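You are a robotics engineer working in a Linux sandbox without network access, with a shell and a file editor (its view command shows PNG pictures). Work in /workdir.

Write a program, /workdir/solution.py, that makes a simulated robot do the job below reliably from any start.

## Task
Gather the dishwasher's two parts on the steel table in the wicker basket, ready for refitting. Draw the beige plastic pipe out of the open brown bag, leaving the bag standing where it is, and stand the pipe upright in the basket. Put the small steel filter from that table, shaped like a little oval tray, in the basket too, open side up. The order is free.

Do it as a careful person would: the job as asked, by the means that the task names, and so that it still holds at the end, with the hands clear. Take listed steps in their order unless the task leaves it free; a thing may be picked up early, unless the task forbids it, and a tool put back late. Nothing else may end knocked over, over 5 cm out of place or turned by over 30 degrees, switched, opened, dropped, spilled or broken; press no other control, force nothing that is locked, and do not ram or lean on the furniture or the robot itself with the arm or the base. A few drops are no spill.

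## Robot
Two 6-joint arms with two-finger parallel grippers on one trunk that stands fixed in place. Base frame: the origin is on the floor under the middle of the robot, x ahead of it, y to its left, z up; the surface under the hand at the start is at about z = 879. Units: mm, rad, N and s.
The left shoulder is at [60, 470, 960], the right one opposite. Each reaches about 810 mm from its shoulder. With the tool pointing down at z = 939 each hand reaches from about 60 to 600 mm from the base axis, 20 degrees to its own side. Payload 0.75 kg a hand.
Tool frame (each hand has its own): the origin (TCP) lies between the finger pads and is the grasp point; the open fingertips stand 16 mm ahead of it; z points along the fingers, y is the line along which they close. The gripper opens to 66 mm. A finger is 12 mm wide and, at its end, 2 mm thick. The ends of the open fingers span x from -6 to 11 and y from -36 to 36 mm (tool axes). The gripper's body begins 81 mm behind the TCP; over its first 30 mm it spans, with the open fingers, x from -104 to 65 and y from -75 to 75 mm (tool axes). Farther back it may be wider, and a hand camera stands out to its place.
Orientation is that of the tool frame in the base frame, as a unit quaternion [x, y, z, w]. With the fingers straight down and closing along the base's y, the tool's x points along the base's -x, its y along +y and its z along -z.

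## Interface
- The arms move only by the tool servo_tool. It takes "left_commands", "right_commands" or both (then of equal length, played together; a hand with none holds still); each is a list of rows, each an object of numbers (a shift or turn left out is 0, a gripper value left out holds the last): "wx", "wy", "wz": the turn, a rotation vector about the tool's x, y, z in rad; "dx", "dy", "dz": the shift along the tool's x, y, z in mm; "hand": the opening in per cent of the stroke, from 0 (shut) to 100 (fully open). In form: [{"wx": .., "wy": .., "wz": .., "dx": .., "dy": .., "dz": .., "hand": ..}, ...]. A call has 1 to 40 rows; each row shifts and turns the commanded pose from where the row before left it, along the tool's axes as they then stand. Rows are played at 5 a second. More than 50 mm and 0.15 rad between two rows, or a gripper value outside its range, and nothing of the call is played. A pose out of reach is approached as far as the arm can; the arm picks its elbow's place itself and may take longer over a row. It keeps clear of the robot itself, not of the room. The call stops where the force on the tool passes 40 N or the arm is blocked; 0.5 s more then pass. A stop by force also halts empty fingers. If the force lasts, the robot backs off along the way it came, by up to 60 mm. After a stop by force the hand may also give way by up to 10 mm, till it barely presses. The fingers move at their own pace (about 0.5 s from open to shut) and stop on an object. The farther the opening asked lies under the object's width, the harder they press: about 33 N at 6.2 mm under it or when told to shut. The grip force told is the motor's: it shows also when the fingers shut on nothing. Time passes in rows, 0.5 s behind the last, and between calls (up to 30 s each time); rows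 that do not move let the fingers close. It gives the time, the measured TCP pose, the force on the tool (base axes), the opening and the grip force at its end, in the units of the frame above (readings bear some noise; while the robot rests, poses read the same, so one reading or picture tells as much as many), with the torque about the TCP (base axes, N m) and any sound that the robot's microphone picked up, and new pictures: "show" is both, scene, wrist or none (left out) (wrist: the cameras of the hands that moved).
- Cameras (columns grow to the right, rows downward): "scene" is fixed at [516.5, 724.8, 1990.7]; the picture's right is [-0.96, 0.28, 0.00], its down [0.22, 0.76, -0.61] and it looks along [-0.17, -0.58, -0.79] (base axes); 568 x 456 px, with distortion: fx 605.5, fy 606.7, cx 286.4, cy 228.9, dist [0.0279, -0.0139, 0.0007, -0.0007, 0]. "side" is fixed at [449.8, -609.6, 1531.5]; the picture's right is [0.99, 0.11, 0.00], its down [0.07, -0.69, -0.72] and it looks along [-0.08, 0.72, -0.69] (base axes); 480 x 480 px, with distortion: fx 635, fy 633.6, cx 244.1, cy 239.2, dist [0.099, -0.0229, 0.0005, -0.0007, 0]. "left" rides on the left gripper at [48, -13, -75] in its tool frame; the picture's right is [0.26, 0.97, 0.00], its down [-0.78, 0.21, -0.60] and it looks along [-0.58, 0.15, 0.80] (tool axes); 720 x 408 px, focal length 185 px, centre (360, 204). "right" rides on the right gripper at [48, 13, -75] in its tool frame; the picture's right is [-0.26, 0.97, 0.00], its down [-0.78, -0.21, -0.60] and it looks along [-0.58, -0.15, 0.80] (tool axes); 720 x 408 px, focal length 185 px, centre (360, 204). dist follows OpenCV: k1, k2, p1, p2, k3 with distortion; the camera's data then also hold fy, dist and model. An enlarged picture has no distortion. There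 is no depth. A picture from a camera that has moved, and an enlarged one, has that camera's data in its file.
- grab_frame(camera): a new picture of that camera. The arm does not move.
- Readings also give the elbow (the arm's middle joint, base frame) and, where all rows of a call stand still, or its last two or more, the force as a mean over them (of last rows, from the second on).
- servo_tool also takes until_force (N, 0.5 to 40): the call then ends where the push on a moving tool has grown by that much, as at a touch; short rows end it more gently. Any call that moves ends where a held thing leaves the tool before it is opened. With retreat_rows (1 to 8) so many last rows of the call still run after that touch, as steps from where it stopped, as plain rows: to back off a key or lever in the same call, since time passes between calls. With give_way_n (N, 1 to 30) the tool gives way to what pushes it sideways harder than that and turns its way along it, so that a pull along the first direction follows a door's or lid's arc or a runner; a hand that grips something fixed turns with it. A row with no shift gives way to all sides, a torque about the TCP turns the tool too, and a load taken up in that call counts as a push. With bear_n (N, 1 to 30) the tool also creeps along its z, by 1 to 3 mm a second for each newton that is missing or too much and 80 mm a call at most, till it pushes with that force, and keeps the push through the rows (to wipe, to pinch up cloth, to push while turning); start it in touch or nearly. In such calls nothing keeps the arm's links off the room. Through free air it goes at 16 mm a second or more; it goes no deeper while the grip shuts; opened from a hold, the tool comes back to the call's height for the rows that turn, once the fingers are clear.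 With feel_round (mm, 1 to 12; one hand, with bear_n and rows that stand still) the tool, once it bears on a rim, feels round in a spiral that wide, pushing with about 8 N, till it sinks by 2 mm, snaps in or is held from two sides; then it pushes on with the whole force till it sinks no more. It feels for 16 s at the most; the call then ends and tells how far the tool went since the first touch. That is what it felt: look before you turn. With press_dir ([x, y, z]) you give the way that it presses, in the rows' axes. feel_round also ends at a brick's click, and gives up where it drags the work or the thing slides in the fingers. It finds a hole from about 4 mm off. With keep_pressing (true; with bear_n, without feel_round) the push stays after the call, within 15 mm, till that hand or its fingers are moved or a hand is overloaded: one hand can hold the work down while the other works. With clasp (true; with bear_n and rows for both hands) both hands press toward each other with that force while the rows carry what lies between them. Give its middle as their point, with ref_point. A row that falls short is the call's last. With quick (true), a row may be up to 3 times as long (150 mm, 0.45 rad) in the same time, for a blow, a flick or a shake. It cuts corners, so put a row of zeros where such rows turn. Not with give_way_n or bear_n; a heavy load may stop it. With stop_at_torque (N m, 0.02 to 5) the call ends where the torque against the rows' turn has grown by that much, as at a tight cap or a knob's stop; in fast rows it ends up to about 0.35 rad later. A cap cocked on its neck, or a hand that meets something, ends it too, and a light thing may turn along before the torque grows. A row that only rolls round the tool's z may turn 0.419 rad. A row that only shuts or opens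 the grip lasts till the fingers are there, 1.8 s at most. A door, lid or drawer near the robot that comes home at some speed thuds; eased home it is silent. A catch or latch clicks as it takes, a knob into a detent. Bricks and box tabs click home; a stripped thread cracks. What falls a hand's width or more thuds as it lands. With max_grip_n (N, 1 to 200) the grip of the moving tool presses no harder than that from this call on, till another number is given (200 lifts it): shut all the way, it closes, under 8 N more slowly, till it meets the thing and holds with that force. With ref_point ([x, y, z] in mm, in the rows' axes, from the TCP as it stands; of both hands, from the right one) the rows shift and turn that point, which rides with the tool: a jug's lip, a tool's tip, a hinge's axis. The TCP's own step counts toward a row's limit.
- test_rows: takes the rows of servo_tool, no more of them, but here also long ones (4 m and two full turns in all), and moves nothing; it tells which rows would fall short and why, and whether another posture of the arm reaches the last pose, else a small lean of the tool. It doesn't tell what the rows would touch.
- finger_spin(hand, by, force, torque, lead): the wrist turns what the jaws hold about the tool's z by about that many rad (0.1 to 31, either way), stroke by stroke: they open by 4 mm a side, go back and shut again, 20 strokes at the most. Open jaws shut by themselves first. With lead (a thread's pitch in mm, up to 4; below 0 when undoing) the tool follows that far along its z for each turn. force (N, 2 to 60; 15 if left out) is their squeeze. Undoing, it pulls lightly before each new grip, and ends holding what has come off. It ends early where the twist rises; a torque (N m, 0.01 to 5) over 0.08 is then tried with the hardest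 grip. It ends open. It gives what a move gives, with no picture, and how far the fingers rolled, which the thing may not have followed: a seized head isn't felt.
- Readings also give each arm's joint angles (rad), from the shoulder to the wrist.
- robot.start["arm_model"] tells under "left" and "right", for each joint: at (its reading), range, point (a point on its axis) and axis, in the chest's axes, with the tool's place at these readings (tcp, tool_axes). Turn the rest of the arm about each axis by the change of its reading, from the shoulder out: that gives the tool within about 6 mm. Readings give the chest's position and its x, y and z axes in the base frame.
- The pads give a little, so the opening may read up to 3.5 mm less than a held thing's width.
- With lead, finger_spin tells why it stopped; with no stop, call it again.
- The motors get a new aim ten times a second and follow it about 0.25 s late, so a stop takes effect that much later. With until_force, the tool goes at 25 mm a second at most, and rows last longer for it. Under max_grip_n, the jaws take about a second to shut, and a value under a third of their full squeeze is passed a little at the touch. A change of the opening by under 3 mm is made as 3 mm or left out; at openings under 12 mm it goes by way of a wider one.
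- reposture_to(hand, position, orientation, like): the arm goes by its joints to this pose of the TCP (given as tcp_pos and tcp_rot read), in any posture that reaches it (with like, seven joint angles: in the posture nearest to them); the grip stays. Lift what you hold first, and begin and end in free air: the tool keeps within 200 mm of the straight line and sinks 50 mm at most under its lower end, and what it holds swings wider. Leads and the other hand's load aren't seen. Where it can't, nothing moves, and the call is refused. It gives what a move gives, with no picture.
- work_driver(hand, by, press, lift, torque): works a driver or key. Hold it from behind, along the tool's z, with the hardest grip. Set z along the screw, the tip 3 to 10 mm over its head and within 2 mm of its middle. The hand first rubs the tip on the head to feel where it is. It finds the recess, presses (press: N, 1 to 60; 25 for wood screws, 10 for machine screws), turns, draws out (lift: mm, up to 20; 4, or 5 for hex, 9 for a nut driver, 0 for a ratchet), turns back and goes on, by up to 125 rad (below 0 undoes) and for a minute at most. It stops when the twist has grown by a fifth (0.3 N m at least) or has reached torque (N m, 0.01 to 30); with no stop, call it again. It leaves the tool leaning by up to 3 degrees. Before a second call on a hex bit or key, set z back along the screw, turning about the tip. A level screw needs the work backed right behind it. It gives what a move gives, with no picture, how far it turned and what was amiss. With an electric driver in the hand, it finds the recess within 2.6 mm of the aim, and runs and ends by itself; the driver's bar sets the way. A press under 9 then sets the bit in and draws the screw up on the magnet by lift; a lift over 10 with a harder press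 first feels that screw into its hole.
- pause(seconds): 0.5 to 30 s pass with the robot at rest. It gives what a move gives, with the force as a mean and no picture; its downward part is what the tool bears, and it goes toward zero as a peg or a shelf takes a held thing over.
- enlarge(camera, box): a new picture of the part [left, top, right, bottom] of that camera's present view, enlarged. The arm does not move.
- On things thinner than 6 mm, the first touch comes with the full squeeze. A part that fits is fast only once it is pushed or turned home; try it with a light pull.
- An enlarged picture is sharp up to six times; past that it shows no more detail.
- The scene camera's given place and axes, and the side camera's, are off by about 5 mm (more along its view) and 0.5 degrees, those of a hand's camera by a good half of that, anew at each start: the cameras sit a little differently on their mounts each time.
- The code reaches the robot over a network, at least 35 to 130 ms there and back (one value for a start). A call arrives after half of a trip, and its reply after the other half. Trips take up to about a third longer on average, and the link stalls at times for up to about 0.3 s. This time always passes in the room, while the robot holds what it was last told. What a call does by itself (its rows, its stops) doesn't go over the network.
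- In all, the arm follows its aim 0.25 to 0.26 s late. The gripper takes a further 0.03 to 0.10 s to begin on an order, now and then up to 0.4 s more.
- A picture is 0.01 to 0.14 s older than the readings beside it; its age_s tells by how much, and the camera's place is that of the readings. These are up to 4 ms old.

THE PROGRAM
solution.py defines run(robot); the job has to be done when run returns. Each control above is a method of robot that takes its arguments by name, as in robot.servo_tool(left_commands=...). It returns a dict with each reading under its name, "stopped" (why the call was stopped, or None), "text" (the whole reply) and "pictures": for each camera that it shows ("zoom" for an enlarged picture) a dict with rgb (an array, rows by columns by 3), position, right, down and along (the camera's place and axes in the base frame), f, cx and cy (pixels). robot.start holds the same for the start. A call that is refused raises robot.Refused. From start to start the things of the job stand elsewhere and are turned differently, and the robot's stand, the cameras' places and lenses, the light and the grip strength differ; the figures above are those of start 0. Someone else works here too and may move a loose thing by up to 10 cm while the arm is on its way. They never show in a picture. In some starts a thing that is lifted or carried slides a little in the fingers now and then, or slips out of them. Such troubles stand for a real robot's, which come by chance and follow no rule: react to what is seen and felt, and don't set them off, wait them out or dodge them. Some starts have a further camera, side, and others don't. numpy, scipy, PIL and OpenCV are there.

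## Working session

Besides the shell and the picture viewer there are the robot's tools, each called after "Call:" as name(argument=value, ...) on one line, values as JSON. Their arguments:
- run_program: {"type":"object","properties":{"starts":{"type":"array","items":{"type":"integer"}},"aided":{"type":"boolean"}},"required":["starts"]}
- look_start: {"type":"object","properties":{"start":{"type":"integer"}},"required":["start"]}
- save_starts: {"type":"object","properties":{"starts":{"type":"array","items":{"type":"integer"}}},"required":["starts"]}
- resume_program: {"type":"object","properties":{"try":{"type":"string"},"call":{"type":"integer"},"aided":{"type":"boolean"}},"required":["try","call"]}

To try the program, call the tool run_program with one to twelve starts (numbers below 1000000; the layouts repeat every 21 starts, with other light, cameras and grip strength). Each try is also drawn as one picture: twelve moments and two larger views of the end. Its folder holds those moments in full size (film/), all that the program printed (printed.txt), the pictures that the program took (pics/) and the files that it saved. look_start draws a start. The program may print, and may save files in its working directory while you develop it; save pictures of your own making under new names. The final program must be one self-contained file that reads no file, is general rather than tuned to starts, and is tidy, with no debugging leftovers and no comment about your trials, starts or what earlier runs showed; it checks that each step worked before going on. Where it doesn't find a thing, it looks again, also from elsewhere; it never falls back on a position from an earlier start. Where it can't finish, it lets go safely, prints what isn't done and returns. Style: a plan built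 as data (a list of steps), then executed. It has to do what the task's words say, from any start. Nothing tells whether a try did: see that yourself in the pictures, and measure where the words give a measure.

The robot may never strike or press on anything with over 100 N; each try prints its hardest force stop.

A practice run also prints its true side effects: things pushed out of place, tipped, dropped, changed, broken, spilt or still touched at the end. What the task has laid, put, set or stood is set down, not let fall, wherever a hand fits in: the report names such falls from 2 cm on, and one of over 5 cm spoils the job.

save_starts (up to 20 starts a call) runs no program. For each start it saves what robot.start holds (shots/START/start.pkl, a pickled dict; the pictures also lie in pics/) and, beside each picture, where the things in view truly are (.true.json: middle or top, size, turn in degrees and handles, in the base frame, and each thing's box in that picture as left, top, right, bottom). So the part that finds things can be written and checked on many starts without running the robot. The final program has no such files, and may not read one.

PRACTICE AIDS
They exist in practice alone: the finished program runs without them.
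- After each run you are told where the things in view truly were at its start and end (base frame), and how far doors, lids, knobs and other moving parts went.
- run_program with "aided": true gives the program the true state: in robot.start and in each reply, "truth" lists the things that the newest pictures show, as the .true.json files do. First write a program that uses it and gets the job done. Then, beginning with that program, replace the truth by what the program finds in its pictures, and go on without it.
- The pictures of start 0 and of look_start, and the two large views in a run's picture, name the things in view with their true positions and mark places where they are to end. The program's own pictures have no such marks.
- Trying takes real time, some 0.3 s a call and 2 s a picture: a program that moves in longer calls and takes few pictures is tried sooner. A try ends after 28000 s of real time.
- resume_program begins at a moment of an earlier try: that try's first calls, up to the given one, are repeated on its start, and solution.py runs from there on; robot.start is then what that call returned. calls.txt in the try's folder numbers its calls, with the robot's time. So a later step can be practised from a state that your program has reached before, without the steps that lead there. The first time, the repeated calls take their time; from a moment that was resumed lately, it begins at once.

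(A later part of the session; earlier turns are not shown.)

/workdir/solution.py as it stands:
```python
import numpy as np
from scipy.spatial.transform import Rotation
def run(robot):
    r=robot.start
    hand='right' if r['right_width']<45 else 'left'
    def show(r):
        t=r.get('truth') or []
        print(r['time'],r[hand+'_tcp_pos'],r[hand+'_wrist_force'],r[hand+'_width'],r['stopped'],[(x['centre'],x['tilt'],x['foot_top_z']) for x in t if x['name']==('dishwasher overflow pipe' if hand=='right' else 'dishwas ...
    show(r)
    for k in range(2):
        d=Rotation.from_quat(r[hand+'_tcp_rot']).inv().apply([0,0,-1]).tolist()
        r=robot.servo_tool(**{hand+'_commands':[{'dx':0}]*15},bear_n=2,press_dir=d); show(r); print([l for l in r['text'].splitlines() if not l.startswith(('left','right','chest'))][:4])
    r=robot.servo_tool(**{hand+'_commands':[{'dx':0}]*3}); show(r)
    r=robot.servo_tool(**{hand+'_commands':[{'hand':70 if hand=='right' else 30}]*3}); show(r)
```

View /workdir/start0/pics/000_scene.png

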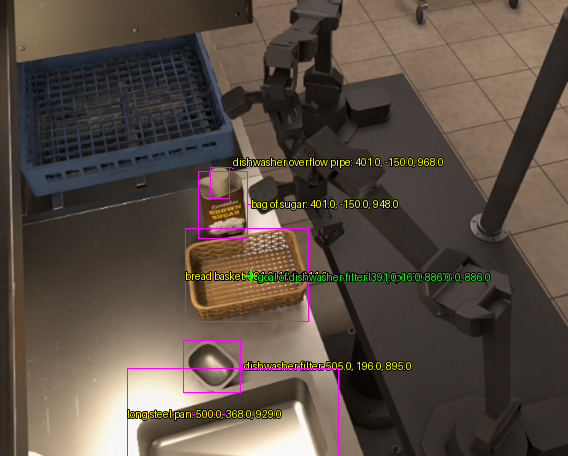

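```bash
cd /workdir && cat t_plan.py data.py rep.py gaps.py calls.py; ls runs | tail -30; cat runs/015_start9/notes.txt | cut -c1-220
```

```text
import time,sys,pickle,glob
exec(''.join(open(f'src/{n}.py').read() for n in ('a_head','b_kin','c_room','d_plan')))
from summ import truth
from data import NAMES
np.set_printoptions(precision=2,suppress=True,linewidth=200)
SHOTS=sorted(int(f.split('/')[1]) for f in glob.glob('shots/*'))
def tp(t): return upright(*t['centre'][:2],t['foot_top_z'][1],np.radians(t['yaw']))
def world(s):
    T={}
    for k in SHOTS:
        if k%21==s: T={**truth(k),**T}
    T.setdefault('long steel pan',dict(centre=[550,468],foot_top_z=[0,979],yaw=0))
    W={k:tp(T[n]) for k,n in NAMES.items() if n in T}; W['bag']=W['pipe'].moved(-37*UP); return W
L,R=Linkage('left'),Linkage('right')
if __name__=='__main__':
  print(np.abs([A.chain(np.delete(d[A.hand+'_joint angles'],2))[0].pos-d[A.hand+'_tcp_pos'] for k in SHOTS for d in [pickle.load(open(f'shots/{k}/start.pkl','rb'))] for A in (L,R)]).max(0))
  for s in range(21):
    W=world(s); t=time.time(); Bk=W['basket']
    obs=[(PAN,W['pan']),(BAG,W['bag']),(PIPE,W['pipe']),(BASKET,Bk)]
    g=plan_filter_grip(L,W['filter'],Bk,obs); pose=plan_filter_place(L,g,Bk,obs); tray=pose.righted()
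    ob=[(BAG,W['bag']),(BASKET,Bk)]+dishwasher(W['bag'])
    tool=plan_pipe_take(R,W['pipe'].pos,Bk,tray,ob); pitch=np.arcsin(-tool.rot[2,2]); put=plan_pipe_place(R,pipe_grip(pitch),Bk,tray,ob); cap=put.pos+11*UP
    far=backed_off(tool,105,60); q=R.solve(far)[0]
    q0=R.folded(min(q[0],0.2)); q1=q0.copy(); q1[5]=np.sign(q[5])*2.9; q2=q0.copy(); q2[3:]=q[3:]
    ob2=ob+[(PIPE,W['pipe'])]
    def cl(*qs): return min(R.clearance(R.pose(np.linspace(a,b,20)),66.,ob2).min() for a,b in zip(qs[:-1],qs[1:]))
    qe=R.solve(backed_off(put,105,60))[0]; ob2=ob+[(PIPE,W['pipe'])]
    c1,c2=cl(q0,q1,q),cl(q0,q2,q); ob2=ob+[(PIPE,upright(*cap))]; q1=R.folded(min(qe[0],.2)); q1[5]=np.sign(qe[5])*2.9; c3=cl(R.solve(backed_off(put))[0],qe,q1)
    print('%2d'%s,'pitch %.2f'%np.arcsin(-g.rot[2,2]),'take %.0f put %.0f gap %.0f lean %.2f'%(L.clearance(W['filter']@g,33.,obs),L.clearance(pose@g,20.,obs),wall_gap(Bk,pose.carry(FILTER.ring(32))).min(),pose.tilt),'| pipe pitch %.2f wall %.0f tray %.0f spare %.0f %.0f'%(pitch,wall_gap(Bk,cap)-20,FILTER.across(tray,cap)-24,R.solve(tool.moved(155*UP))[1],R.solve(put.moved(80*UP))[1]),'far',q[3:],'transit %.0f %.0f back %.0f'%(c1,c2,c3),'t %.1f'%(time.time()-t))
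import pickle, numpy as np, glob, cv2
from mont import mont
NAMES=dict(pipe='dishwasher overflow pipe',basket='bread basket',filter='dishwasher filter',bag='bag of sugar',pan='long steel pan')
def frames(run):
    """list of (index, camera, picture, readings, truth)"""
    log=pickle.load(open(f'runs/{run}/log.pkl','rb')); rd={}; T={}; out=[]
    for i,(name,kw,r) in enumerate(log):
        rd={**rd,**{k:v for k,v in r.items() if k not in('pictures','truth')}}
        t=r.get('truth') or []
        if isinstance(t,dict): t=t.get('things',t)
        T={**T,**{x['name']:x for x in t}}
        for c,p in (r.get('pictures') or {}).items():
            out.append((i,c if c!='zoom' else 'zoom_'+kw['camera'],p,rd,{k:T[n] for k,n in NAMES.items() if n in T}))
    return out
RUNS=['011_start0']+['013_start%d'%s for s in (7,10,2,14,32,13,1016,500016)]
def save(ims,cols,sc=1,name='a',gamma=0.8):
    ims=[cv2.resize((255*(i/255.)**gamma).astype(np.uint8)[:,:,::-1],None,fx=sc,fy=sc,interpolation=cv2.INTER_AREA if sc<1 else cv2.INTER_CUBIC) for i in ims]
    cv2.imwrite(f'view/{name}.png',mont(ims,cols))
"""compact per-run report from log.pkl (aided) and notes.txt"""
import pickle,sys,glob,re,numpy as np
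np.set_printoptions(precision=0,suppress=True,linewidth=200)
from data import NAMES
def runs(pats): return sorted((r for p in pats for r in glob.glob(f'runs/{p}*')),key=lambda r:(r.split('_')[0],int(r.split('start')[1])))
if __name__=='__main__':
  for run in runs(sys.argv[1:]):
    log=pickle.load(open(run+'/log.pkl','rb')); T={}; rd={}; out=[]; first={}; mx={}; held=dict(left=False,right=False); tl={}
    for i,(n,kw,r) in enumerate(log):
        for hand,thing in (('left','filter'),('right','pipe')):
            rows=(kw or {}).get(hand+'_commands')
            if rows and 'hand' in rows[0]:
                if rows[0]['hand']==0: held[hand]=True; out.append('%s w%.1f'%(hand[0],r[hand+'_width']))
                elif held[hand] and thing in T:
                    held[hand]=False; t=T[thing]; out.append('rel %s h%+d tilt%d w%.1f;'%(thing,t['foot_top_z'][0]-883,t['tilt'],rd[hand+'_width']))
        rd={**rd,**r}; t=r.get('truth') or []
        if isinstance(t,dict): t=t.get('things',t)
        for x in t:
            for k,v in NAMES.items():
                if x['name']==v:
                    T[k]=x; first.setdefault(k,x)
                    if k in('bag','basket','pan'): mx[k]=max(mx.get(k,0),np.linalg.norm(np.subtract(x['centre'],first[k]['centre'])))
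                    tl[k]=max(tl.get(k,0),x['tilt'])
    N=open(run+'/notes.txt').read()
    ms={k:min([float(m) for m in re.findall(k+r' #\S+ match (\S+)',N)] or [9]) for k in('basket','filter','pipe','bag','pan')}
    print(run[5:],'t%d'%rd['time'],*out,'moved',{k:round(v) for k,v in mx.items() if v>1},'tilt',{k:v for k,v in tl.items() if v>1},'stops',N.count('STOP'),'minmatch',*['%s %.2f'%(k[:3],v) for k,v in ms.items()])
    for l in N.splitlines():
        if l.startswith('>>') and 'Done:' not in l or 'REFUSED' in l: print('      ',l[:200])
import pickle,sys,numpy as np,importlib.util
from data import NAMES
from rep import runs
spec=importlib.util.spec_from_file_location('S','solution.py'); S=importlib.util.module_from_spec(spec); sys.modules['S']=S; spec.loader.exec_module(S)
np.set_printoptions(precision=0,suppress=True,linewidth=200)
for run in runs(sys.argv[1:]):
    log=pickle.load(open(run+'/log.pkl','rb')); marks=pickle.load(open(run+'/marks.pkl','rb')); T={}
    for n,kw,r in log:
        t=r.get('truth') or []
        if isinstance(t,dict): t=t.get('things',t)
        T.update({x['name']:x for x in t})
    P={k:S.upright(*T[v]['centre'],np.radians(T[v]['yaw'])) for k,v in NAMES.items() if v in T}
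    b,f,p=P['basket'],P['filter'],P['pipe']
    B=[(m[0],m[2]) for m in marks if m[1]=='basket']; k=max(i for i,m in enumerate(B) if log[m[0][0]][0]=='enlarge')
    print('%-12s'%run[5:],'filter-wall %3.0f pipe-wall %3.0f pipe-filter %3.0f'%(S.wall_gap(b,f.carry(S.FILTER.ring(32))).min(),S.wall_gap(b,p.pos)-20,S.FILTER.across(f,p.pos)-20),'basket err',*[m[1]-b.pos-[0,0,33] for m in B[k:k+5]])
import pickle,sys,numpy as np
np.set_printoptions(precision=1,suppress=True,linewidth=200)
from data import NAMES
run,hand,a,b=sys.argv[1],sys.argv[2],int(sys.argv[3]),int(sys.argv[4])
log=pickle.load(open(f'runs/{run}/log.pkl','rb'))
for i,(n,kw,r) in enumerate(log):
    if a<=i<=b:
        t=r.get('truth') or []
        if isinstance(t,dict): t=t.get('things',t)
        T={x['name']:x for x in t}
        rows=len((kw or {}).get(hand+'_commands',[]))
        print(i,n,rows,'t',r.get('time'),r.get(hand+'_tcp_pos'),'F',r.get(hand+'_wrist_force'),'w',r.get(hand+'_width'),r.get(hand+'_grasp_force'),r.get('stopped'),*[(k,T[v]['centre'],T[v]['yaw'],T[v]['tilt'],T[v]['foot_top_z']) for k,v in NAMES.items() if v in T and k in sys.argv[5:]])
013_start1016
013_start13
013_start14
013_start2
013_start32
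013_start500016
013_start7
014_start0
015_start1
015_start10
015_start2
015_start3
015_start4
015_start5
015_start6
015_start7
015_start8
015_start9
016_start11
016_start12
016_start13
016_start14
016_start15
016_start16
016_start17
016_start18
016_start19
016_start20
017_start5
018_start17
== clear the view #1 t0.0
   end left [ 290.  707. 1090.] w 65.9 skew [0. 0. 0.] load None
   end right [ 376. -569. 1090.] w 65.9 skew [0. 0. 0.] load None
   truth ('pipe', [570.0, -88.0, 968.0], 180.0, 0, 882.0) ('basket', [554.0, 69.0, 911.0], -18.0, 0, 879.0) ('filter', [472.0, 289.0, 895.0], -33.0, 0, 879.0) ('bag', [570.0, -88.0, 948.0], 180.0, 0, 879.0)
== find the filter and the basket #6 t10.1
     find basket #[6] match 0.90 share 1.00 trust 0.90 [540.  66. 944.] yaw 162 tilt 0.0 
     find filter #[6] match 0.87 share 1.00 trust 0.87 [460. 286. 911.] yaw 146 tilt 0.0 
     near basket #[6] match 0.90 share 1.00 trust 0.90 [540.  66. 944.] yaw 162 tilt 0.0 moved [ 0.3 -0.1  0. ]
     find bag #[6] match 0.77 share 1.00 trust 0.77 [ 558.  -92. 1017.] yaw -1 tilt 0.0 
   truth ('pipe', [570.0, -88.0, 968.0], 180.0, 0, 882.0) ('basket', [554.0, 69.0, 911.0], -18.0, 0, 879.0) ('filter', [472.0, 289.0, 895.0], -33.0, 0, 879.0) ('bag', [570.0, -88.0, 948.0], 180.0, 0, 879.0)
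== reach for the filter #7 t10.1
     near basket #[8] match 0.78 share 0.78 trust 0.69 [547.  74. 943.] yaw 161 tilt 0.0 moved [ 7.   8.5 -0.6]
     near filter #[8] match 0.71 share 1.00 trust 0.71 [473. 290. 904.] yaw 146 tilt 0.0 moved [12.7  4.7 -7.3]
     find pan #[8] match 0.77 share 0.85 trust 0.71 [549. 471. 975.] yaw 0 tilt 0.0 
     near filter #[10] match 0.85 share 1.00 trust 0.85 [472. 292. 908.] yaw 147 tilt 0.0 moved [-1.4  1.7  4.4]
     track basket #[10] match 0.78 share 0.58 trust 0.60 [549.  75. 945.] yaw 161 tilt 0.0 moved [2.2 1.1 2.1]
     track filter #[13] match 0.05 share 0.84 trust 0.04 [476. 296. 912.] yaw 147 tilt 0.0 moved [3.9 4.  3.7]
>> reach for the filter: the filter is not where it was
   end left [454. 265. 963.] w 33.0 skew [ 0.7 -2.  -0.4] load None
   truth ('pipe', [570.0, -88.0, 968.0], 180.0, 0, 882.0) ('basket', [554.0, 69.0, 911.0], -18.0, 0, 879.0) ('filter', [504.0, 239.0, 895.0], -33.0, 0, 879.0) ('bag', [570.0, -88.0, 948.0], 180.0, 0, 879.0)
== withdraw #14 t23.6
   end left [ 292.  707. 1090.] w 33.0 skew [ 0.7 -2.  -0.4] load None
   truth ('pipe', [570.0, -88.0, 968.0], 180.0, 0, 882.0) ('basket', [554.0, 69.0, 911.0], -18.0, 0, 879.0) ('filter', [504.0, 239.0, 895.0], -33.0, 0, 879.0) ('bag', [570.0, -88.0, 948.0], 180.0, 0, 879.0)
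== find the filter and the basket #17 t30.1
     find basket #[17] match 0.90 share 1.00 trust 0.90 [540.  66. 944.] yaw 162 tilt 0.0 
     find filter #[17] match 0.84 share 1.00 trust 0.84 [492. 235. 911.] yaw 147 tilt 0.0 
     near basket #[17] match 0.90 share 1.00 trust 0.90 [540.  66. 944.] yaw 162 tilt 0.0 moved [ 0.2 -0.   0. ]
   truth ('pipe', [570.0, -88.0, 968.0], 180.0, 0, 882.0) ('basket', [554.0, 69.0, 911.0], -18.0, 0, 879.0) ('filter', [504.0, 239.0, 895.0], -33.0, 0, 879.0) ('bag', [570.0, -88.0, 948.0], 180.0, 0, 879.0)
== reach for the filter #18 t30.1
     near basket #[19] match 0.83 share 0.72 trust 0.71 [548.  75. 944.] yaw 161 tilt 0.0 moved [ 7.9  9.4 -0.3]
     near filter #[19] match 0.80 share 1.00 trust 0.80 [505. 241. 906.] yaw 146 tilt 0.0 moved [12.6  5.5 -4.7]
     find pan #[19] match 0.79 share 0.86 trust 0.73 [548. 471. 978.] yaw -0 tilt 0.0 
     near filter #[21] match 0.86 share 0.86 trust 0.79 [503. 239. 909.] yaw 146 tilt 0.0 moved [-1.3 -1.2  2.5]
     track basket #[21] match 0.83 share 0.43 trust 0.54 [553.  74. 946.] yaw 162 tilt 0.0 moved [ 4.8 -1.4  2.4]
     track filter #[24] match 0.82 share 0.78 trust 0.73 [503. 240. 911.] yaw 146 tilt 0.0 moved [-0.5  0.9  1.9]
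     track filter #[26] match 0.78 share 0.73 trust 0.67 [503. 241. 911.] yaw 148 tilt 0.0 moved [0.  0.8 0.4]
   end left [520. 266. 935.] w 33.0 skew [ 0.3 -1.9  0.1] load None
   truth ('pipe', [570.0, -88.0, 968.0], 180.0, 0, 882.0) ('basket', [554.0, 69.0, 911.0], -18.0, 0, 879.0) ('filter', [504.0, 239.0, 895.0], -33.0, 0, 879.0) ('bag', [570.0, -88.0, 948.0], 180.0, 0, 879.0)
== pinch the filter and lift it #27 t45.8
   end left [ 520.  267. 1029.] w 2.3 skew [ 0.3 -1.9  0.1] load (array([  0.3, -32. ,  -2.4]), 'tilt 0.6')
   truth ('pipe', [570.0, -88.0, 968.0], 180.0, 0, 882.0) ('basket', [554.0, 69.0, 911.0], -18.0, 0, 879.0) ('filter', [506.0, 240.0, 1013.0], -32.0, 8, 992.0) ('bag', [570.0, -88.0, 948.0], 180.0, 0, 879.0)
== carry the filter over the basket #30 t53.5
     track basket #[31] match 0.79 share 0.22 trust 0.38 [553.  73. 940.] yaw 161 tilt 0.0 moved [-0.3 -1.  -6.3]
     track basket #[34] match 0.84 share 0.20 trust 0.37 [552.  72. 941.] yaw 161 tilt 0.0 moved [-0.  -0.4  1. ]
   end left [520. 102. 983.] w 2.3 skew [ 0.3 -1.9  0.1] load (array([  0.3, -32. ,  -2.4]), 'tilt 2.0')
   truth ('pipe', [570.0, -88.0, 968.0], 180.0, 0, 882.0) ('basket', [554.0, 69.0, 911.0], -18.0, 0, 879.0) ('filter', [514.0, 69.0, 968.0], -14.0, 7, 947.0) ('bag', [570.0, -88.0, 948.0], 180.0, 0, 879.0)
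== set the filter down #35 t60.8
     track basket #[40] match 0.70 share 0.39 trust 0.44 [556.  71. 941.] yaw 161 tilt 0.0 moved [ 3.2 -1.2 -0.1]
     near filter #[40] match 0.92 share 0.81 trust 0.83 [515.  72. 914.] yaw 164 tilt 0.0 moved [1.6 1.3 1.5]
     track filter #[40] match 0.92 share 0.81 trust 0.83 [514.  72. 914.] yaw 164 tilt 0.8 moved [-0.1 -0.1  0.3]
   end left [ 291.  706. 1090.] w 20.4 skew [ 0.3 -1.9  0.1] load None
   truth ('pipe', [570.0, -88.0, 968.0], 180.0, 0, 882.0) ('basket', [554.0, 69.0, 911.0], -18.0, 0, 879.0) ('filter', [514.0, 69.0, 899.0], -15.0, 0, 883.0) ('bag', [570.0, -88.0, 948.0], 180.0, 0, 879.0)
>> Done: the filter lies in the basket, open side up
== find the pipe and the basket #45 t82.1
     find basket #[45] match 0.90 share 1.00 trust 0.90 [541.  66. 944.] yaw 162 tilt 0.0 
     track filter #[45] match 0.87 share 1.00 trust 0.87 [501.  66. 917.] yaw 166 tilt 0.8 moved [ 1.3 -0.4  0. ]
     find bag #[45] match 0.77 share 1.00 trust 0.77 [ 558.  -92. 1017.] yaw -4 tilt 0.0 
   truth ('pipe', [570.0, -88.0, 968.0], 180.0, 0, 882.0) ('basket', [554.0, 69.0, 911.0], -18.0, 0, 879.0) ('filter', [514.0, 69.0, 899.0], -15.0, 0, 883.0) ('bag', [570.0, -88.0, 948.0], 180.0, 0, 879.0)
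== reach for the pipe #46 t82.1
     near pipe #[50] match 0.77 share 1.00 trust 0.77 [ 561.  -64. 1065.] yaw 13 tilt 0.0 moved [ 2.9 28.  10.6]
     near basket #[50] match 0.47 share 0.44 trust 0.31 [547.  79. 943.] yaw 162 tilt 0.0 moved [ 6.2 13.8 -0.6]
     track bag #[50] match 0.52 share 1.00 trust 0.52 [ 566.  -64. 1024.] yaw -6 tilt 0.0 moved [ 4.8 -0.4 -4. ]
     track pipe #[52] match 0.80 share 1.00 trust 0.80 [ 557.  -63. 1064.] yaw 13 tilt 0.0 moved [-4.4  0.6 -0.6]
     track pipe #[54] match 0.74 share 1.00 trust 0.74 [ 556.  -62. 1064.] yaw 12 tilt 0.0 moved [-1.   1.1 -0.2]
   end right [ 534.  -62. 1068.] w 65.9 skew [ 1.   3.4 -4.2] load None
   truth ('pipe', [570.0, -88.0, 968.0], 180.0, 0, 882.0) ('basket', [554.0, 69.0, 911.0], -18.0, 0, 879.0) ('filter', [514.0, 69.0, 899.0], -15.0, 0, 883.0) ('bag', [570.0, -88.0, 948.0], 180.0, 0, 879.0)
== draw the pipe out #55 t99.1
     track pipe #[56] match 0.83 share 1.00 trust 0.83 [ 556.  -62. 1063.] yaw 12 tilt 0.0 moved [ 0.2  0.2 -0.5]
   end right [ 556.  -62. 1205.] w 37.8 skew [ 1.1  3.4 -4.4] load (array([  0.4,  -0.3, -10.3]), 'tilt 0.5')
   truth ('pipe', [566.0, -77.0, 1117.0], -177.0, 2, 1030.0) ('basket', [554.0, 69.0, 911.0], -18.0, 0, 879.0) ('filter', [514.0, 69.0, 899.0], -15.0, 0, 883.0) ('bag', [570.0, -88.0, 948.0], -180.0, 0, 879.0)
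== carry the pipe over the basket #61 t111.9
     near pipe #[61] match 1.00 share 0.44 trust 0.66 [ 556.  -58. 1215.] yaw 8 tilt 1.5 moved [-0.2  3.1 -0. ]
     track basket #[61] match 0.23 share 0.22 trust 0.11 [541.  65. 945.] yaw 162 tilt 0.0 moved [ 0.4 -0.9  0.9]
     near pipe #[67] match 0.44 share 0.74 trust 0.38 [ 595.   30. 1141.] yaw 5 tilt 0.3 moved [8.7 8.4 5.4]
     track basket #[67] match 0.27 share 0.18 trust 0.11 [539.  62. 943.] yaw 162 tilt 0.0 moved [-2.  -4.  -0.9]
>> carry the pipe over the basket: the basket is not where it was
   end right [ 588.   19. 1125.] w 38.2 skew [ 1.   4.3 -1.1] load (array([ 0.3, -3.1, -9.9]), 'tilt 0.3')
   truth ('pipe', [592.0, -16.0, 1055.0], -153.0, 18, 964.0) ('basket', [554.0, 69.0, 911.0], -18.0, 0, 879.0) ('filter', [514.0, 69.0, 899.0], -15.0, 0, 883.0) ('bag', [570.0, -91.0, 948.0], -180.0, 0, 879.0)
== withdraw #68 t122.6
   end right [ 586.   20. 1149.] w 38.2 skew [ 1.   4.3 -1.1] load (array([ 0.3, -3.1, -9.9]), 'tilt 0.3')
   truth ('pipe', [588.0, -14.0, 1077.0], -151.0, 18, 986.0) ('basket', [554.0, 69.0, 911.0], -18.0, 0, 879.0) ('filter', [514.0, 69.0, 899.0], -15.0, 0, 883.0) ('bag', [570.0, -91.0, 948.0], -180.0, 0, 879.0)
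== find the pipe and the basket #71 t128.6
     find basket #[71] match 0.88 share 0.95 trust 0.86 [540.  66. 944.] yaw 162 tilt 0.0 
     track filter #[71] match 0.87 share 1.00 trust 0.87 [500.  66. 917.] yaw 166 tilt 0.8 moved [ 0.6 -0.5  0. ]
   truth ('pipe', [588.0, -14.0, 1079.0], -151.0, 18, 989.0) ('basket', [554.0, 69.0, 911.0], -18.0, 0, 879.0) ('filter', [514.0, 69.0, 899.0], -15.0, 0, 883.0) ('bag', [570.0, -91.0, 948.0], -180.0, 0, 879.0)
== carry the pipe over the basket #72 t128.6
     near pipe #[72] match 0.47 share 0.69 trust 0.39 [ 583.   24. 1183.] yaw 32 tilt 0.5 moved [-0.8  1.1 23.8]
     track basket #[72] match 0.31 share 0.16 trust 0.12 [538.  61. 945.] yaw 162 tilt 0.0 moved [-2.3 -5.4  1. ]
     near pipe #[78] match 0.45 share 0.74 trust 0.39 [ 591.   29. 1142.] yaw 21 tilt 0.3 moved [ 5.3  6.4 10.9]
     track basket #[78] match 0.23 share 0.18 trust 0.10 [539.  65. 944.] yaw 162 tilt 0.0 moved [-0.9 -1.  -0.3]
>> carry the pipe over the basket: the basket is not where it was
   end right [ 587.   20. 1121.] w 38.2 skew [ 0.9  4.3 -1.2] load (array([ 0.3, -3.1, -9.9]), 'tilt 0.3')
   truth ('pipe', [591.0, -15.0, 1051.0], -152.0, 17, 960.0) ('basket', [554.0, 69.0, 911.0], -18.0, 0, 879.0) ('filter', [514.0, 69.0, 899.0], -15.0, 0, 883.0) ('bag', [570.0, -91.0, 948.0], -180.0, 0, 879.0)
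== withdraw #79 t138.3
   end right [ 586.   18. 1153.] w 38.2 skew [ 0.9  4.3 -1.2] load (array([ 0.3, -3.1, -9.9]), 'tilt 0.3')
   truth ('pipe', [588.0, -15.0, 1094.0], -151.0, 16, 1004.0) ('basket', [554.0, 69.0, 911.0], -18.0, 0, 879.0) ('filter', [514.0, 69.0, 899.0], -15.0, 0, 883.0) ('bag', [570.0, -91.0, 948.0], -180.0, 0, 879.0)
== find the pipe and the basket #80 t140.7
     find basket #[80] match 0.89 share 0.96 trust 0.87 [540.  66. 944.] yaw 162 tilt 0.0 
     track filter #[80] match 0.87 share 1.00 trust 0.87 [501.  66. 917.] yaw 166 tilt 0.8 moved [-0.1  0.5  0. ]
   truth ('pipe', [588.0, -15.0, 1094.0], -151.0, 16, 1004.0) ('basket', [554.0, 69.0, 911.0], -18.0, 0, 879.0) ('filter', [514.0, 69.0, 899.0], -15.0, 0, 883.0) ('bag', [570.0, -91.0, 948.0], -180.0, 0, 879.0)
== carry the pipe over the basket #81 t140.7
     near pipe #[81] match 0.44 share 0.74 trust 0.38 [ 587.   26. 1180.] yaw 26 tilt 0.2 moved [ 2.3  5.  16.9]
     track basket #[81] match 0.25 share 0.18 trust 0.11 [538.  65. 944.] yaw 162 tilt 0.0 moved [-2.2 -1.1  0.1]
     near pipe #[85] match 0.46 share 0.74 trust 0.40 [ 591.   31. 1139.] yaw 5 tilt 0.6 moved [6.5 8.2 7.7]
     track basket #[85] match 0.27 share 0.18 trust 0.11 [540.  62. 944.] yaw 162 tilt 0.0 moved [ 0.  -3.4 -0. ]
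>> carry the pipe over the basket: the basket is not where it was
   end right [ 586.   20. 1122.] w 38.0 skew [ 0.9  4.3 -1.3] load (array([ 0.3, -3.1, -9.9]), 'tilt 0.6')
   truth ('pipe', [590.0, -14.0, 1051.0], -152.0, 17, 961.0) ('basket', [554.0, 69.0, 911.0], -18.0, 0, 879.0) ('filter', [514.0, 69.0, 899.0], -15.0, 0, 883.0) ('bag', [570.0, -91.0, 948.0], -180.0, 0, 879.0)
== withdraw #86 t147.2
   end right [ 587.   20. 1149.] w 38.0 skew [ 0.9  4.3 -1.3] load (array([ 0.3, -3.1, -9.9]), 'tilt 0.2')
   truth ('pipe', [588.0, -13.0, 1077.0], -151.0, 17, 987.0) ('basket', [554.0, 69.0, 911.0], -18.0, 0, 879.0) ('filter', [514.0, 69.0, 899.0], -15.0, 0, 883.0) ('bag', [570.0, -91.0, 948.0], -180.0, 0, 879.0)
== find the pipe and the basket #88 t151.6
     find basket #[88] match 0.89 share 0.95 trust 0.87 [540.  65. 944.] yaw 162 tilt 0.0 
     track filter #[88] match 0.87 share 1.00 trust 0.87 [500.  66. 917.] yaw 166 tilt 0.8 moved [-0.3  0.6  0. ]
   truth ('pipe', [589.0, -13.0, 1074.0], -151.0, 18, 984.0) ('basket', [554.0, 69.0, 911.0], -18.0, 0, 879.0) ('filter', [514.0, 69.0, 899.0], -15.0, 0, 883.0) ('bag', [570.0, -91.0, 948.0], -180.0, 0, 879.0)
== carry the pipe over the basket #89 t151.6
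     near pipe #[89] match 0.50 share 0.70 trust 0.42 [ 589.   29. 1167.] yaw 11 tilt 0.1 moved [4.2 7.1 8.3]
     track basket #[89] match 0.20 share 0.23 trust 0.10 [541.  61. 942.] yaw 162 tilt 0.0 moved [ 0.6 -4.  -1.6]
     near pipe #[93] match 0.49 share 0.70 trust 0.41 [ 588.   26. 1144.] yaw 22 tilt 0.2 moved [ 3.   5.2 12.9]
     track basket #[93] match 0.30 share 0.18 trust 0.13 [537.  63. 945.] yaw 162 tilt 0.0 moved [-3.5 -2.5  0.7]
>> carry the pipe over the basket: the basket is not where it was
   end right [ 586.   18. 1121.] w 38.0 skew [ 1.   4.3 -1.2] load (array([ 0.3, -3.1, -9.9]), 'tilt 0.2')
   truth ('pipe', [591.0, -16.0, 1049.0], -153.0, 17, 959.0) ('basket', [554.0, 69.0, 911.0], -18.0, 0, 879.0) ('filter', [514.0, 69.0, 899.0], -15.0, 0, 883.0) ('bag', [570.0, -91.0, 948.0], -180.0, 0, 879.0)
== withdraw #94 t158.6
   end right [ 585.   20. 1151.] w 38.0 skew [ 1.   4.3 -1.2] load (array([ 0.3, -3.1, -9.9]), 'tilt 0.4')
   truth ('pipe', [587.0, -13.0, 1080.0], -151.0, 17, 989.0) ('basket', [554.0, 69.0, 911.0], -18.0, 0, 879.0) ('filter', [514.0, 69.0, 899.0], -15.0, 0, 883.0) ('bag', [570.0, -91.0, 948.0], -180.0, 0, 879.0)
== find the pipe and the basket #96 t163.1
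     find basket #[96] match 0.89 share 0.95 trust 0.87 [540.  66. 944.] yaw 162 tilt 0.0 
     track filter #[96] match 0.87 share 1.00 trust 0.87 [501.  66. 917.] yaw 166 tilt 0.8 moved [ 0.5 -0.5  0. ]
   truth ('pipe', [586.0, -13.0, 1084.0], -151.0, 17, 994.0) ('basket', [554.0, 69.0, 911.0], -18.0, 0, 879.0) ('filter', [514.0, 69.0, 899.0], -15.0, 0, 883.0) ('bag', [570.0, -91.0, 948.0], -180.0, 0, 879.0)
== carry the pipe over the basket #97 t163.1
     near pipe #[97] match 0.44 share 0.74 trust 0.38 [ 589.   29. 1176.] yaw 29 tilt 0.2 moved [ 5.6  6.2 15.5]
     track basket #[97] match 0.30 share 0.14 trust 0.12 [539.  63. 944.] yaw 162 tilt 0.0 moved [-0.8 -2.7 -0.4]
     near pipe #[100] match 0.47 share 0.74 trust 0.40 [ 587.   26. 1147.] yaw 28 tilt 0.4 moved [ 3.1  4.9 14.2]
     track basket #[100] match 0.30 share 0.18 trust 0.12 [536.  64. 944.] yaw 162 tilt 0.0 moved [-3.6 -1.2 -0.3]
>> carry the pipe over the basket: the basket is not where it was
   end right [ 586.   19. 1123.] w 38.0 skew [ 0.9  4.3 -1.4] load (array([ 0.3, -3.1, -9.9]), 'tilt 0.4')
   truth ('pipe', [590.0, -15.0, 1053.0], -152.0, 17, 962.0) ('basket', [554.0, 69.0, 911.0], -18.0, 0, 879.0) ('filter', [514.0, 69.0, 899.0], -15.0, 0, 883.0) ('bag', [570.0, -91.0, 948.0], -180.0, 0, 879.0)
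== withdraw #101 t168.3
   end right [ 587.   18. 1151.] w 38.0 skew [ 0.9  4.3 -1.4] load (array([ 0.3, -3.1, -9.9]), 'tilt 0.4')
   truth ('pipe', [589.0, -15.0, 1085.0], -151.0, 17, 995.0) ('basket', [554.0, 69.0, 911.0], -18.0, 0, 879.0) ('filter', [514.0, 69.0, 899.0], -15.0, 0, 883.0) ('bag', [570.0, -91.0, 948.0], -180.0, 0, 879.0)
== find the pipe and the basket #103 t172.5
     find basket #[103] match 0.89 share 0.96 trust 0.87 [540.  66. 944.] yaw 162 tilt 0.0 
     track filter #[103] match 0.87 share 1.00 trust 0.87 [501.  66. 917.] yaw 166 tilt 0.8 moved [-0.  0.  0.]
   truth ('pipe', [589.0, -15.0, 1085.0], -151.0, 16, 995.0) ('basket', [554.0, 69.0, 911.0], -18.0, 0, 879.0) ('filter', [514.0, 69.0, 899.0], -15.0, 0, 883.0) ('bag', [570.0, -91.0, 948.0], -180.0, 0, 879.0)
== carry the pipe over the basket #104 t172.5
     near pipe #[104] match 0.45 share 0.74 trust 0.39 [ 593.   28. 1173.] yaw 11 tilt 0.3 moved [ 7.7  7.4 12.4]
     track basket #[104] match 0.29 share 0.14 trust 0.11 [539.  63. 944.] yaw 162 tilt 0.0 moved [-1.4 -3.1 -0.1]
     near pipe #[108] match 0.46 share 0.74 trust 0.39 [ 590.   27. 1144.] yaw 30 tilt 0.3 moved [ 4.6  5.8 11.3]
     track basket #[108] match 0.25 share 0.17 trust 0.10 [538.  64. 944.] yaw 163 tilt 0.0 moved [-2.3 -1.4  0.4]
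   end right [ 587.   20. 1124.] w 38.0 skew [ 0.9  4.3 -1.3] load (array([ 0.3, -3.1, -9.9]), 'tilt 0.2')
   truth ('pipe', [592.0, -14.0, 1052.0], -153.0, 17, 961.0) ('basket', [554.0, 69.0, 911.0], -18.0, 0, 879.0) ('filter', [514.0, 69.0, 899.0], -15.0, 0, 883.0) ('bag', [570.0, -91.0, 948.0], -180.0, 0, 879.0)
== stand the pipe #110 t181.7
     track basket #[116] match 0.34 share 0.59 trust 0.26 [530.  59. 941.] yaw 161 tilt 0.0 moved [-10.3  -6.5  -3.5]
     near pipe #[116] match 0.18 share 1.00 trust 0.18 [ 593.   16. 1053.] yaw -12 tilt 0.0 moved [  9.4  -5.7 -11.6]
     track pipe #[116] match 0.21 share 1.00 trust 0.21 [ 594.   16. 1054.] yaw -12 tilt 4.0 moved [0.8 0.3 1. ]
>> stand the pipe: the pipe is not seen standing
   end right [ 535.  -10. 1085.] w 65.9 skew [ 0.9  3.9 -3.3] load None
   truth ('pipe', [615.0, 75.0, 935.0], 146.0, 66, 878.0) ('basket', [553.0, 73.0, 911.0], -16.0, 0, 879.0) ('filter', [506.0, 47.0, 899.0], -17.0, 0, 883.0) ('bag', [565.0, -103.0, 948.0], 168.0, 0, 879.0)
== withdraw #117 t195.4
   end right [ 373. -565. 1094.] w 65.9 skew [ 0.9  3.9 -3.3] load None
   truth ('pipe', [615.0, 75.0, 935.0], 146.0, 66, 878.0) ('basket', [553.0, 73.0, 911.0], -16.0, 0, 879.0) ('filter', [506.0, 47.0, 899.0], -17.0, 0, 883.0) ('bag', [565.0, -103.0, 948.0], 168.0, 0, 879.0)
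== let go #122 t206.6
   truth ('pipe', [615.0, 75.0, 935.0], 146.0, 66, 878.0) ('basket', [553.0, 73.0, 911.0], -16.0, 0, 879.0) ('filter', [506.0, 47.0, 899.0], -17.0, 0, 883.0) ('bag', [565.0, -103.0, 948.0], 168.0, 0, 879.0)
== withdraw #122 t206.6
   truth ('pipe', [615.0, 75.0, 935.0], 146.0, 66, 878.0) ('basket', [553.0, 73.0, 911.0], -16.0, 0, 879.0) ('filter', [506.0, 47.0, 899.0], -17.0, 0, 883.0) ('bag', [565.0, -103.0, 948.0], 168.0, 0, 879.0)
>> NOT DONE: the pipe stands upright in the basket
```

```bash
cd /workdir && cat solution.py | head -60; cat runs/017_start5/printed.txt | cut -c1-330; cat runs/018_start17/printed.txt | cut -c1-330; cat t_held2.py
```

```text
import numpy as np
from scipy.spatial.transform import Rotation
def run(robot):
    r=robot.start
    hand='right' if r['right_width']<45 else 'left'
    def show(r):
        t=r.get('truth') or []
        print(r['time'],r[hand+'_tcp_pos'],r[hand+'_wrist_force'],r[hand+'_width'],r['stopped'],[(x['centre'],x['tilt'],x['foot_top_z']) for x in t if x['name']==('dishwasher overflow pipe' if hand=='right' else 'dishwasher filter')])
    show(r)
    for k in range(2):
        d=Rotation.from_quat(r[hand+'_tcp_rot']).inv().apply([0,0,-1]).tolist()
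        r=robot.servo_tool(**{hand+'_commands':[{'dx':0}]*15},bear_n=2,press_dir=d); show(r); print([l for l in r['text'].splitlines() if not l.startswith(('left','right','chest'))][:4])
    r=robot.servo_tool(**{hand+'_commands':[{'dx':0}]*3}); show(r)
    r=robot.servo_tool(**{hand+'_commands':[{'hand':70 if hand=='right' else 30}]*3}); show(r)
115.7 [517.9, 78.6, 1060.5] [-5.4, -11.6, -4.8] 35.8 None [([514.0, 74.0, 996.0], 1, [909.0, 1082.0])]
119.4 [518.0, 78.9, 1037.1] [1.4, 4.0, 5.2] 35.8 None [([515.0, 76.0, 972.0], 0, [886.0, 1058.0])]
['time: 119.4']
123.0 [518.2, 78.8, 1034.2] [3.5, 5.6, 7.4] 35.8 None [([515.0, 75.0, 969.0], 0, [883.0, 1055.0])]
['time: 123.0']
124.3 [518.1, 78.9, 1034.2] [3.2, 5.7, 6.0] 35.8 None [([515.0, 75.0, 969.0], 0, [883.0, 1055.0])]
126.1 [518.0, 79.0, 1034.0] [-0.3, -0.7, -0.4] 45.8 None [([515.0, 75.0, 969.0], 0, [883.0, 1055.0])]
48.4 [577.1, 58.0, 946.1] [-22.5, 16.4, -8.2] 2.3 None [([602.0, 68.0, 927.0], 7, [904.0, 949.0])]
51.9 [578.6, 54.5, 918.8] [-1.8, 1.2, 2.4] 2.6 None [([603.0, 65.0, 901.0], 3, [883.0, 920.0])]
['time: 51.9', 'stops so far: 1, the hardest at 40 N']
55.5 [579.1, 53.4, 915.2] [6.8, -7.3, 6.1] 2.9 None [([604.0, 64.0, 899.0], 0, [883.0, 915.0])]
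['time: 55.5', 'stops so far: 1, the hardest at 40 N']
56.7 [579.1, 53.5, 915.2] [6.8, -6.5, 5.9] 2.9 None [([604.0, 64.0, 899.0], 0, [883.0, 915.0])]
58.5 [579.0, 53.5, 915.0] [13.3, -9.8, 3.7] 20.0 None [([604.0, 64.0, 899.0], 0, [883.0, 915.0])]
import pickle,sys,numpy as np,importlib.util,time,cv2
from data import NAMES,frames,save
spec=importlib.util.spec_from_file_location('S','solution.py'); S=importlib.util.module_from_spec(spec); sys.modules['S']=S; spec.loader.exec_module(S)
def heldviews(run,which=None):
    marks=pickle.load(open('runs/'+run+'/marks.pkl','rb')); cams={m[0][0]:S.Pose(m[4],m[5]) for m in marks if m[0]}
    F=frames(run); grey=S.grey_balance([p for i,c,p,rd,T in F if c=='right'][0])
    for i,c,p,rd,T in F:
        if c!='right' or i==0 or not 25<rd['right_width']<42 or i not in cams or (which and i not in which): continue
        arm=S.Arm(None,'right',rd); v=S.View(p,grey,6.); mount=arm.chain(arm.joints)[0].inverse()@v.camera
        v.camera=cams[i]; tool=cams[i]@mount.inverse()
        for part in arm.parts(round(arm.opening))[:3]: v.hide(tool.carry(part))
        yield i,v,tool,T
def draw(v,poses,box=(260,100,480,350),k=2.6):
    im=v.picture['rgb'].copy(); im[v.hidden>0,2]=np.minimum(im[v.hidden>0,2].astype(int)+25,255)
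    im=cv2.resize(im[box[1]:box[3],box[0]:box[2]],None,fx=k,fy=k,interpolation=cv2.INTER_CUBIC)
    for pose,col in zip(poses,[(0,255,0),(255,0,0),(0,255,255)]):
        P=S.Pose(pose.pos[None],pose.rot[None])
        L=[S.arc(v,P,20,0,np.linspace(0,6.28,24)),*S.flanks(v,P,20,np.linspace(3,18,4)),*S.flanks(v,P,17,np.linspace(30,155,14)),S.arc(v,P,19.5,161,np.linspace(-1.3,1.3,10))]
        for l in L:
            for x,y in zip(*v.project(l[0])): cv2.circle(im,(int(k*(x+.5-box[0])),int(k*(y+.5-box[1]))),1,col,-1)
    return im
if __name__=='__main__':
    ims=[]
    for run,w in (('015_start6',58),('015_start8',53),('015_start5',49),('016_start11',56),('015_start9',89),('015_start10',50)):
        for i,v,tool,T in heldviews(run,[w]):
            g=tool@S.pipe_grip(np.arcsin(-tool.rot[2,2])).inverse()
            ims.append(draw(v,[S.held_pipe(v,g).pose,S.held_pipe(v,g.moved(np.array([0,0,-12.]))).pose]))
    save(ims,3)
```

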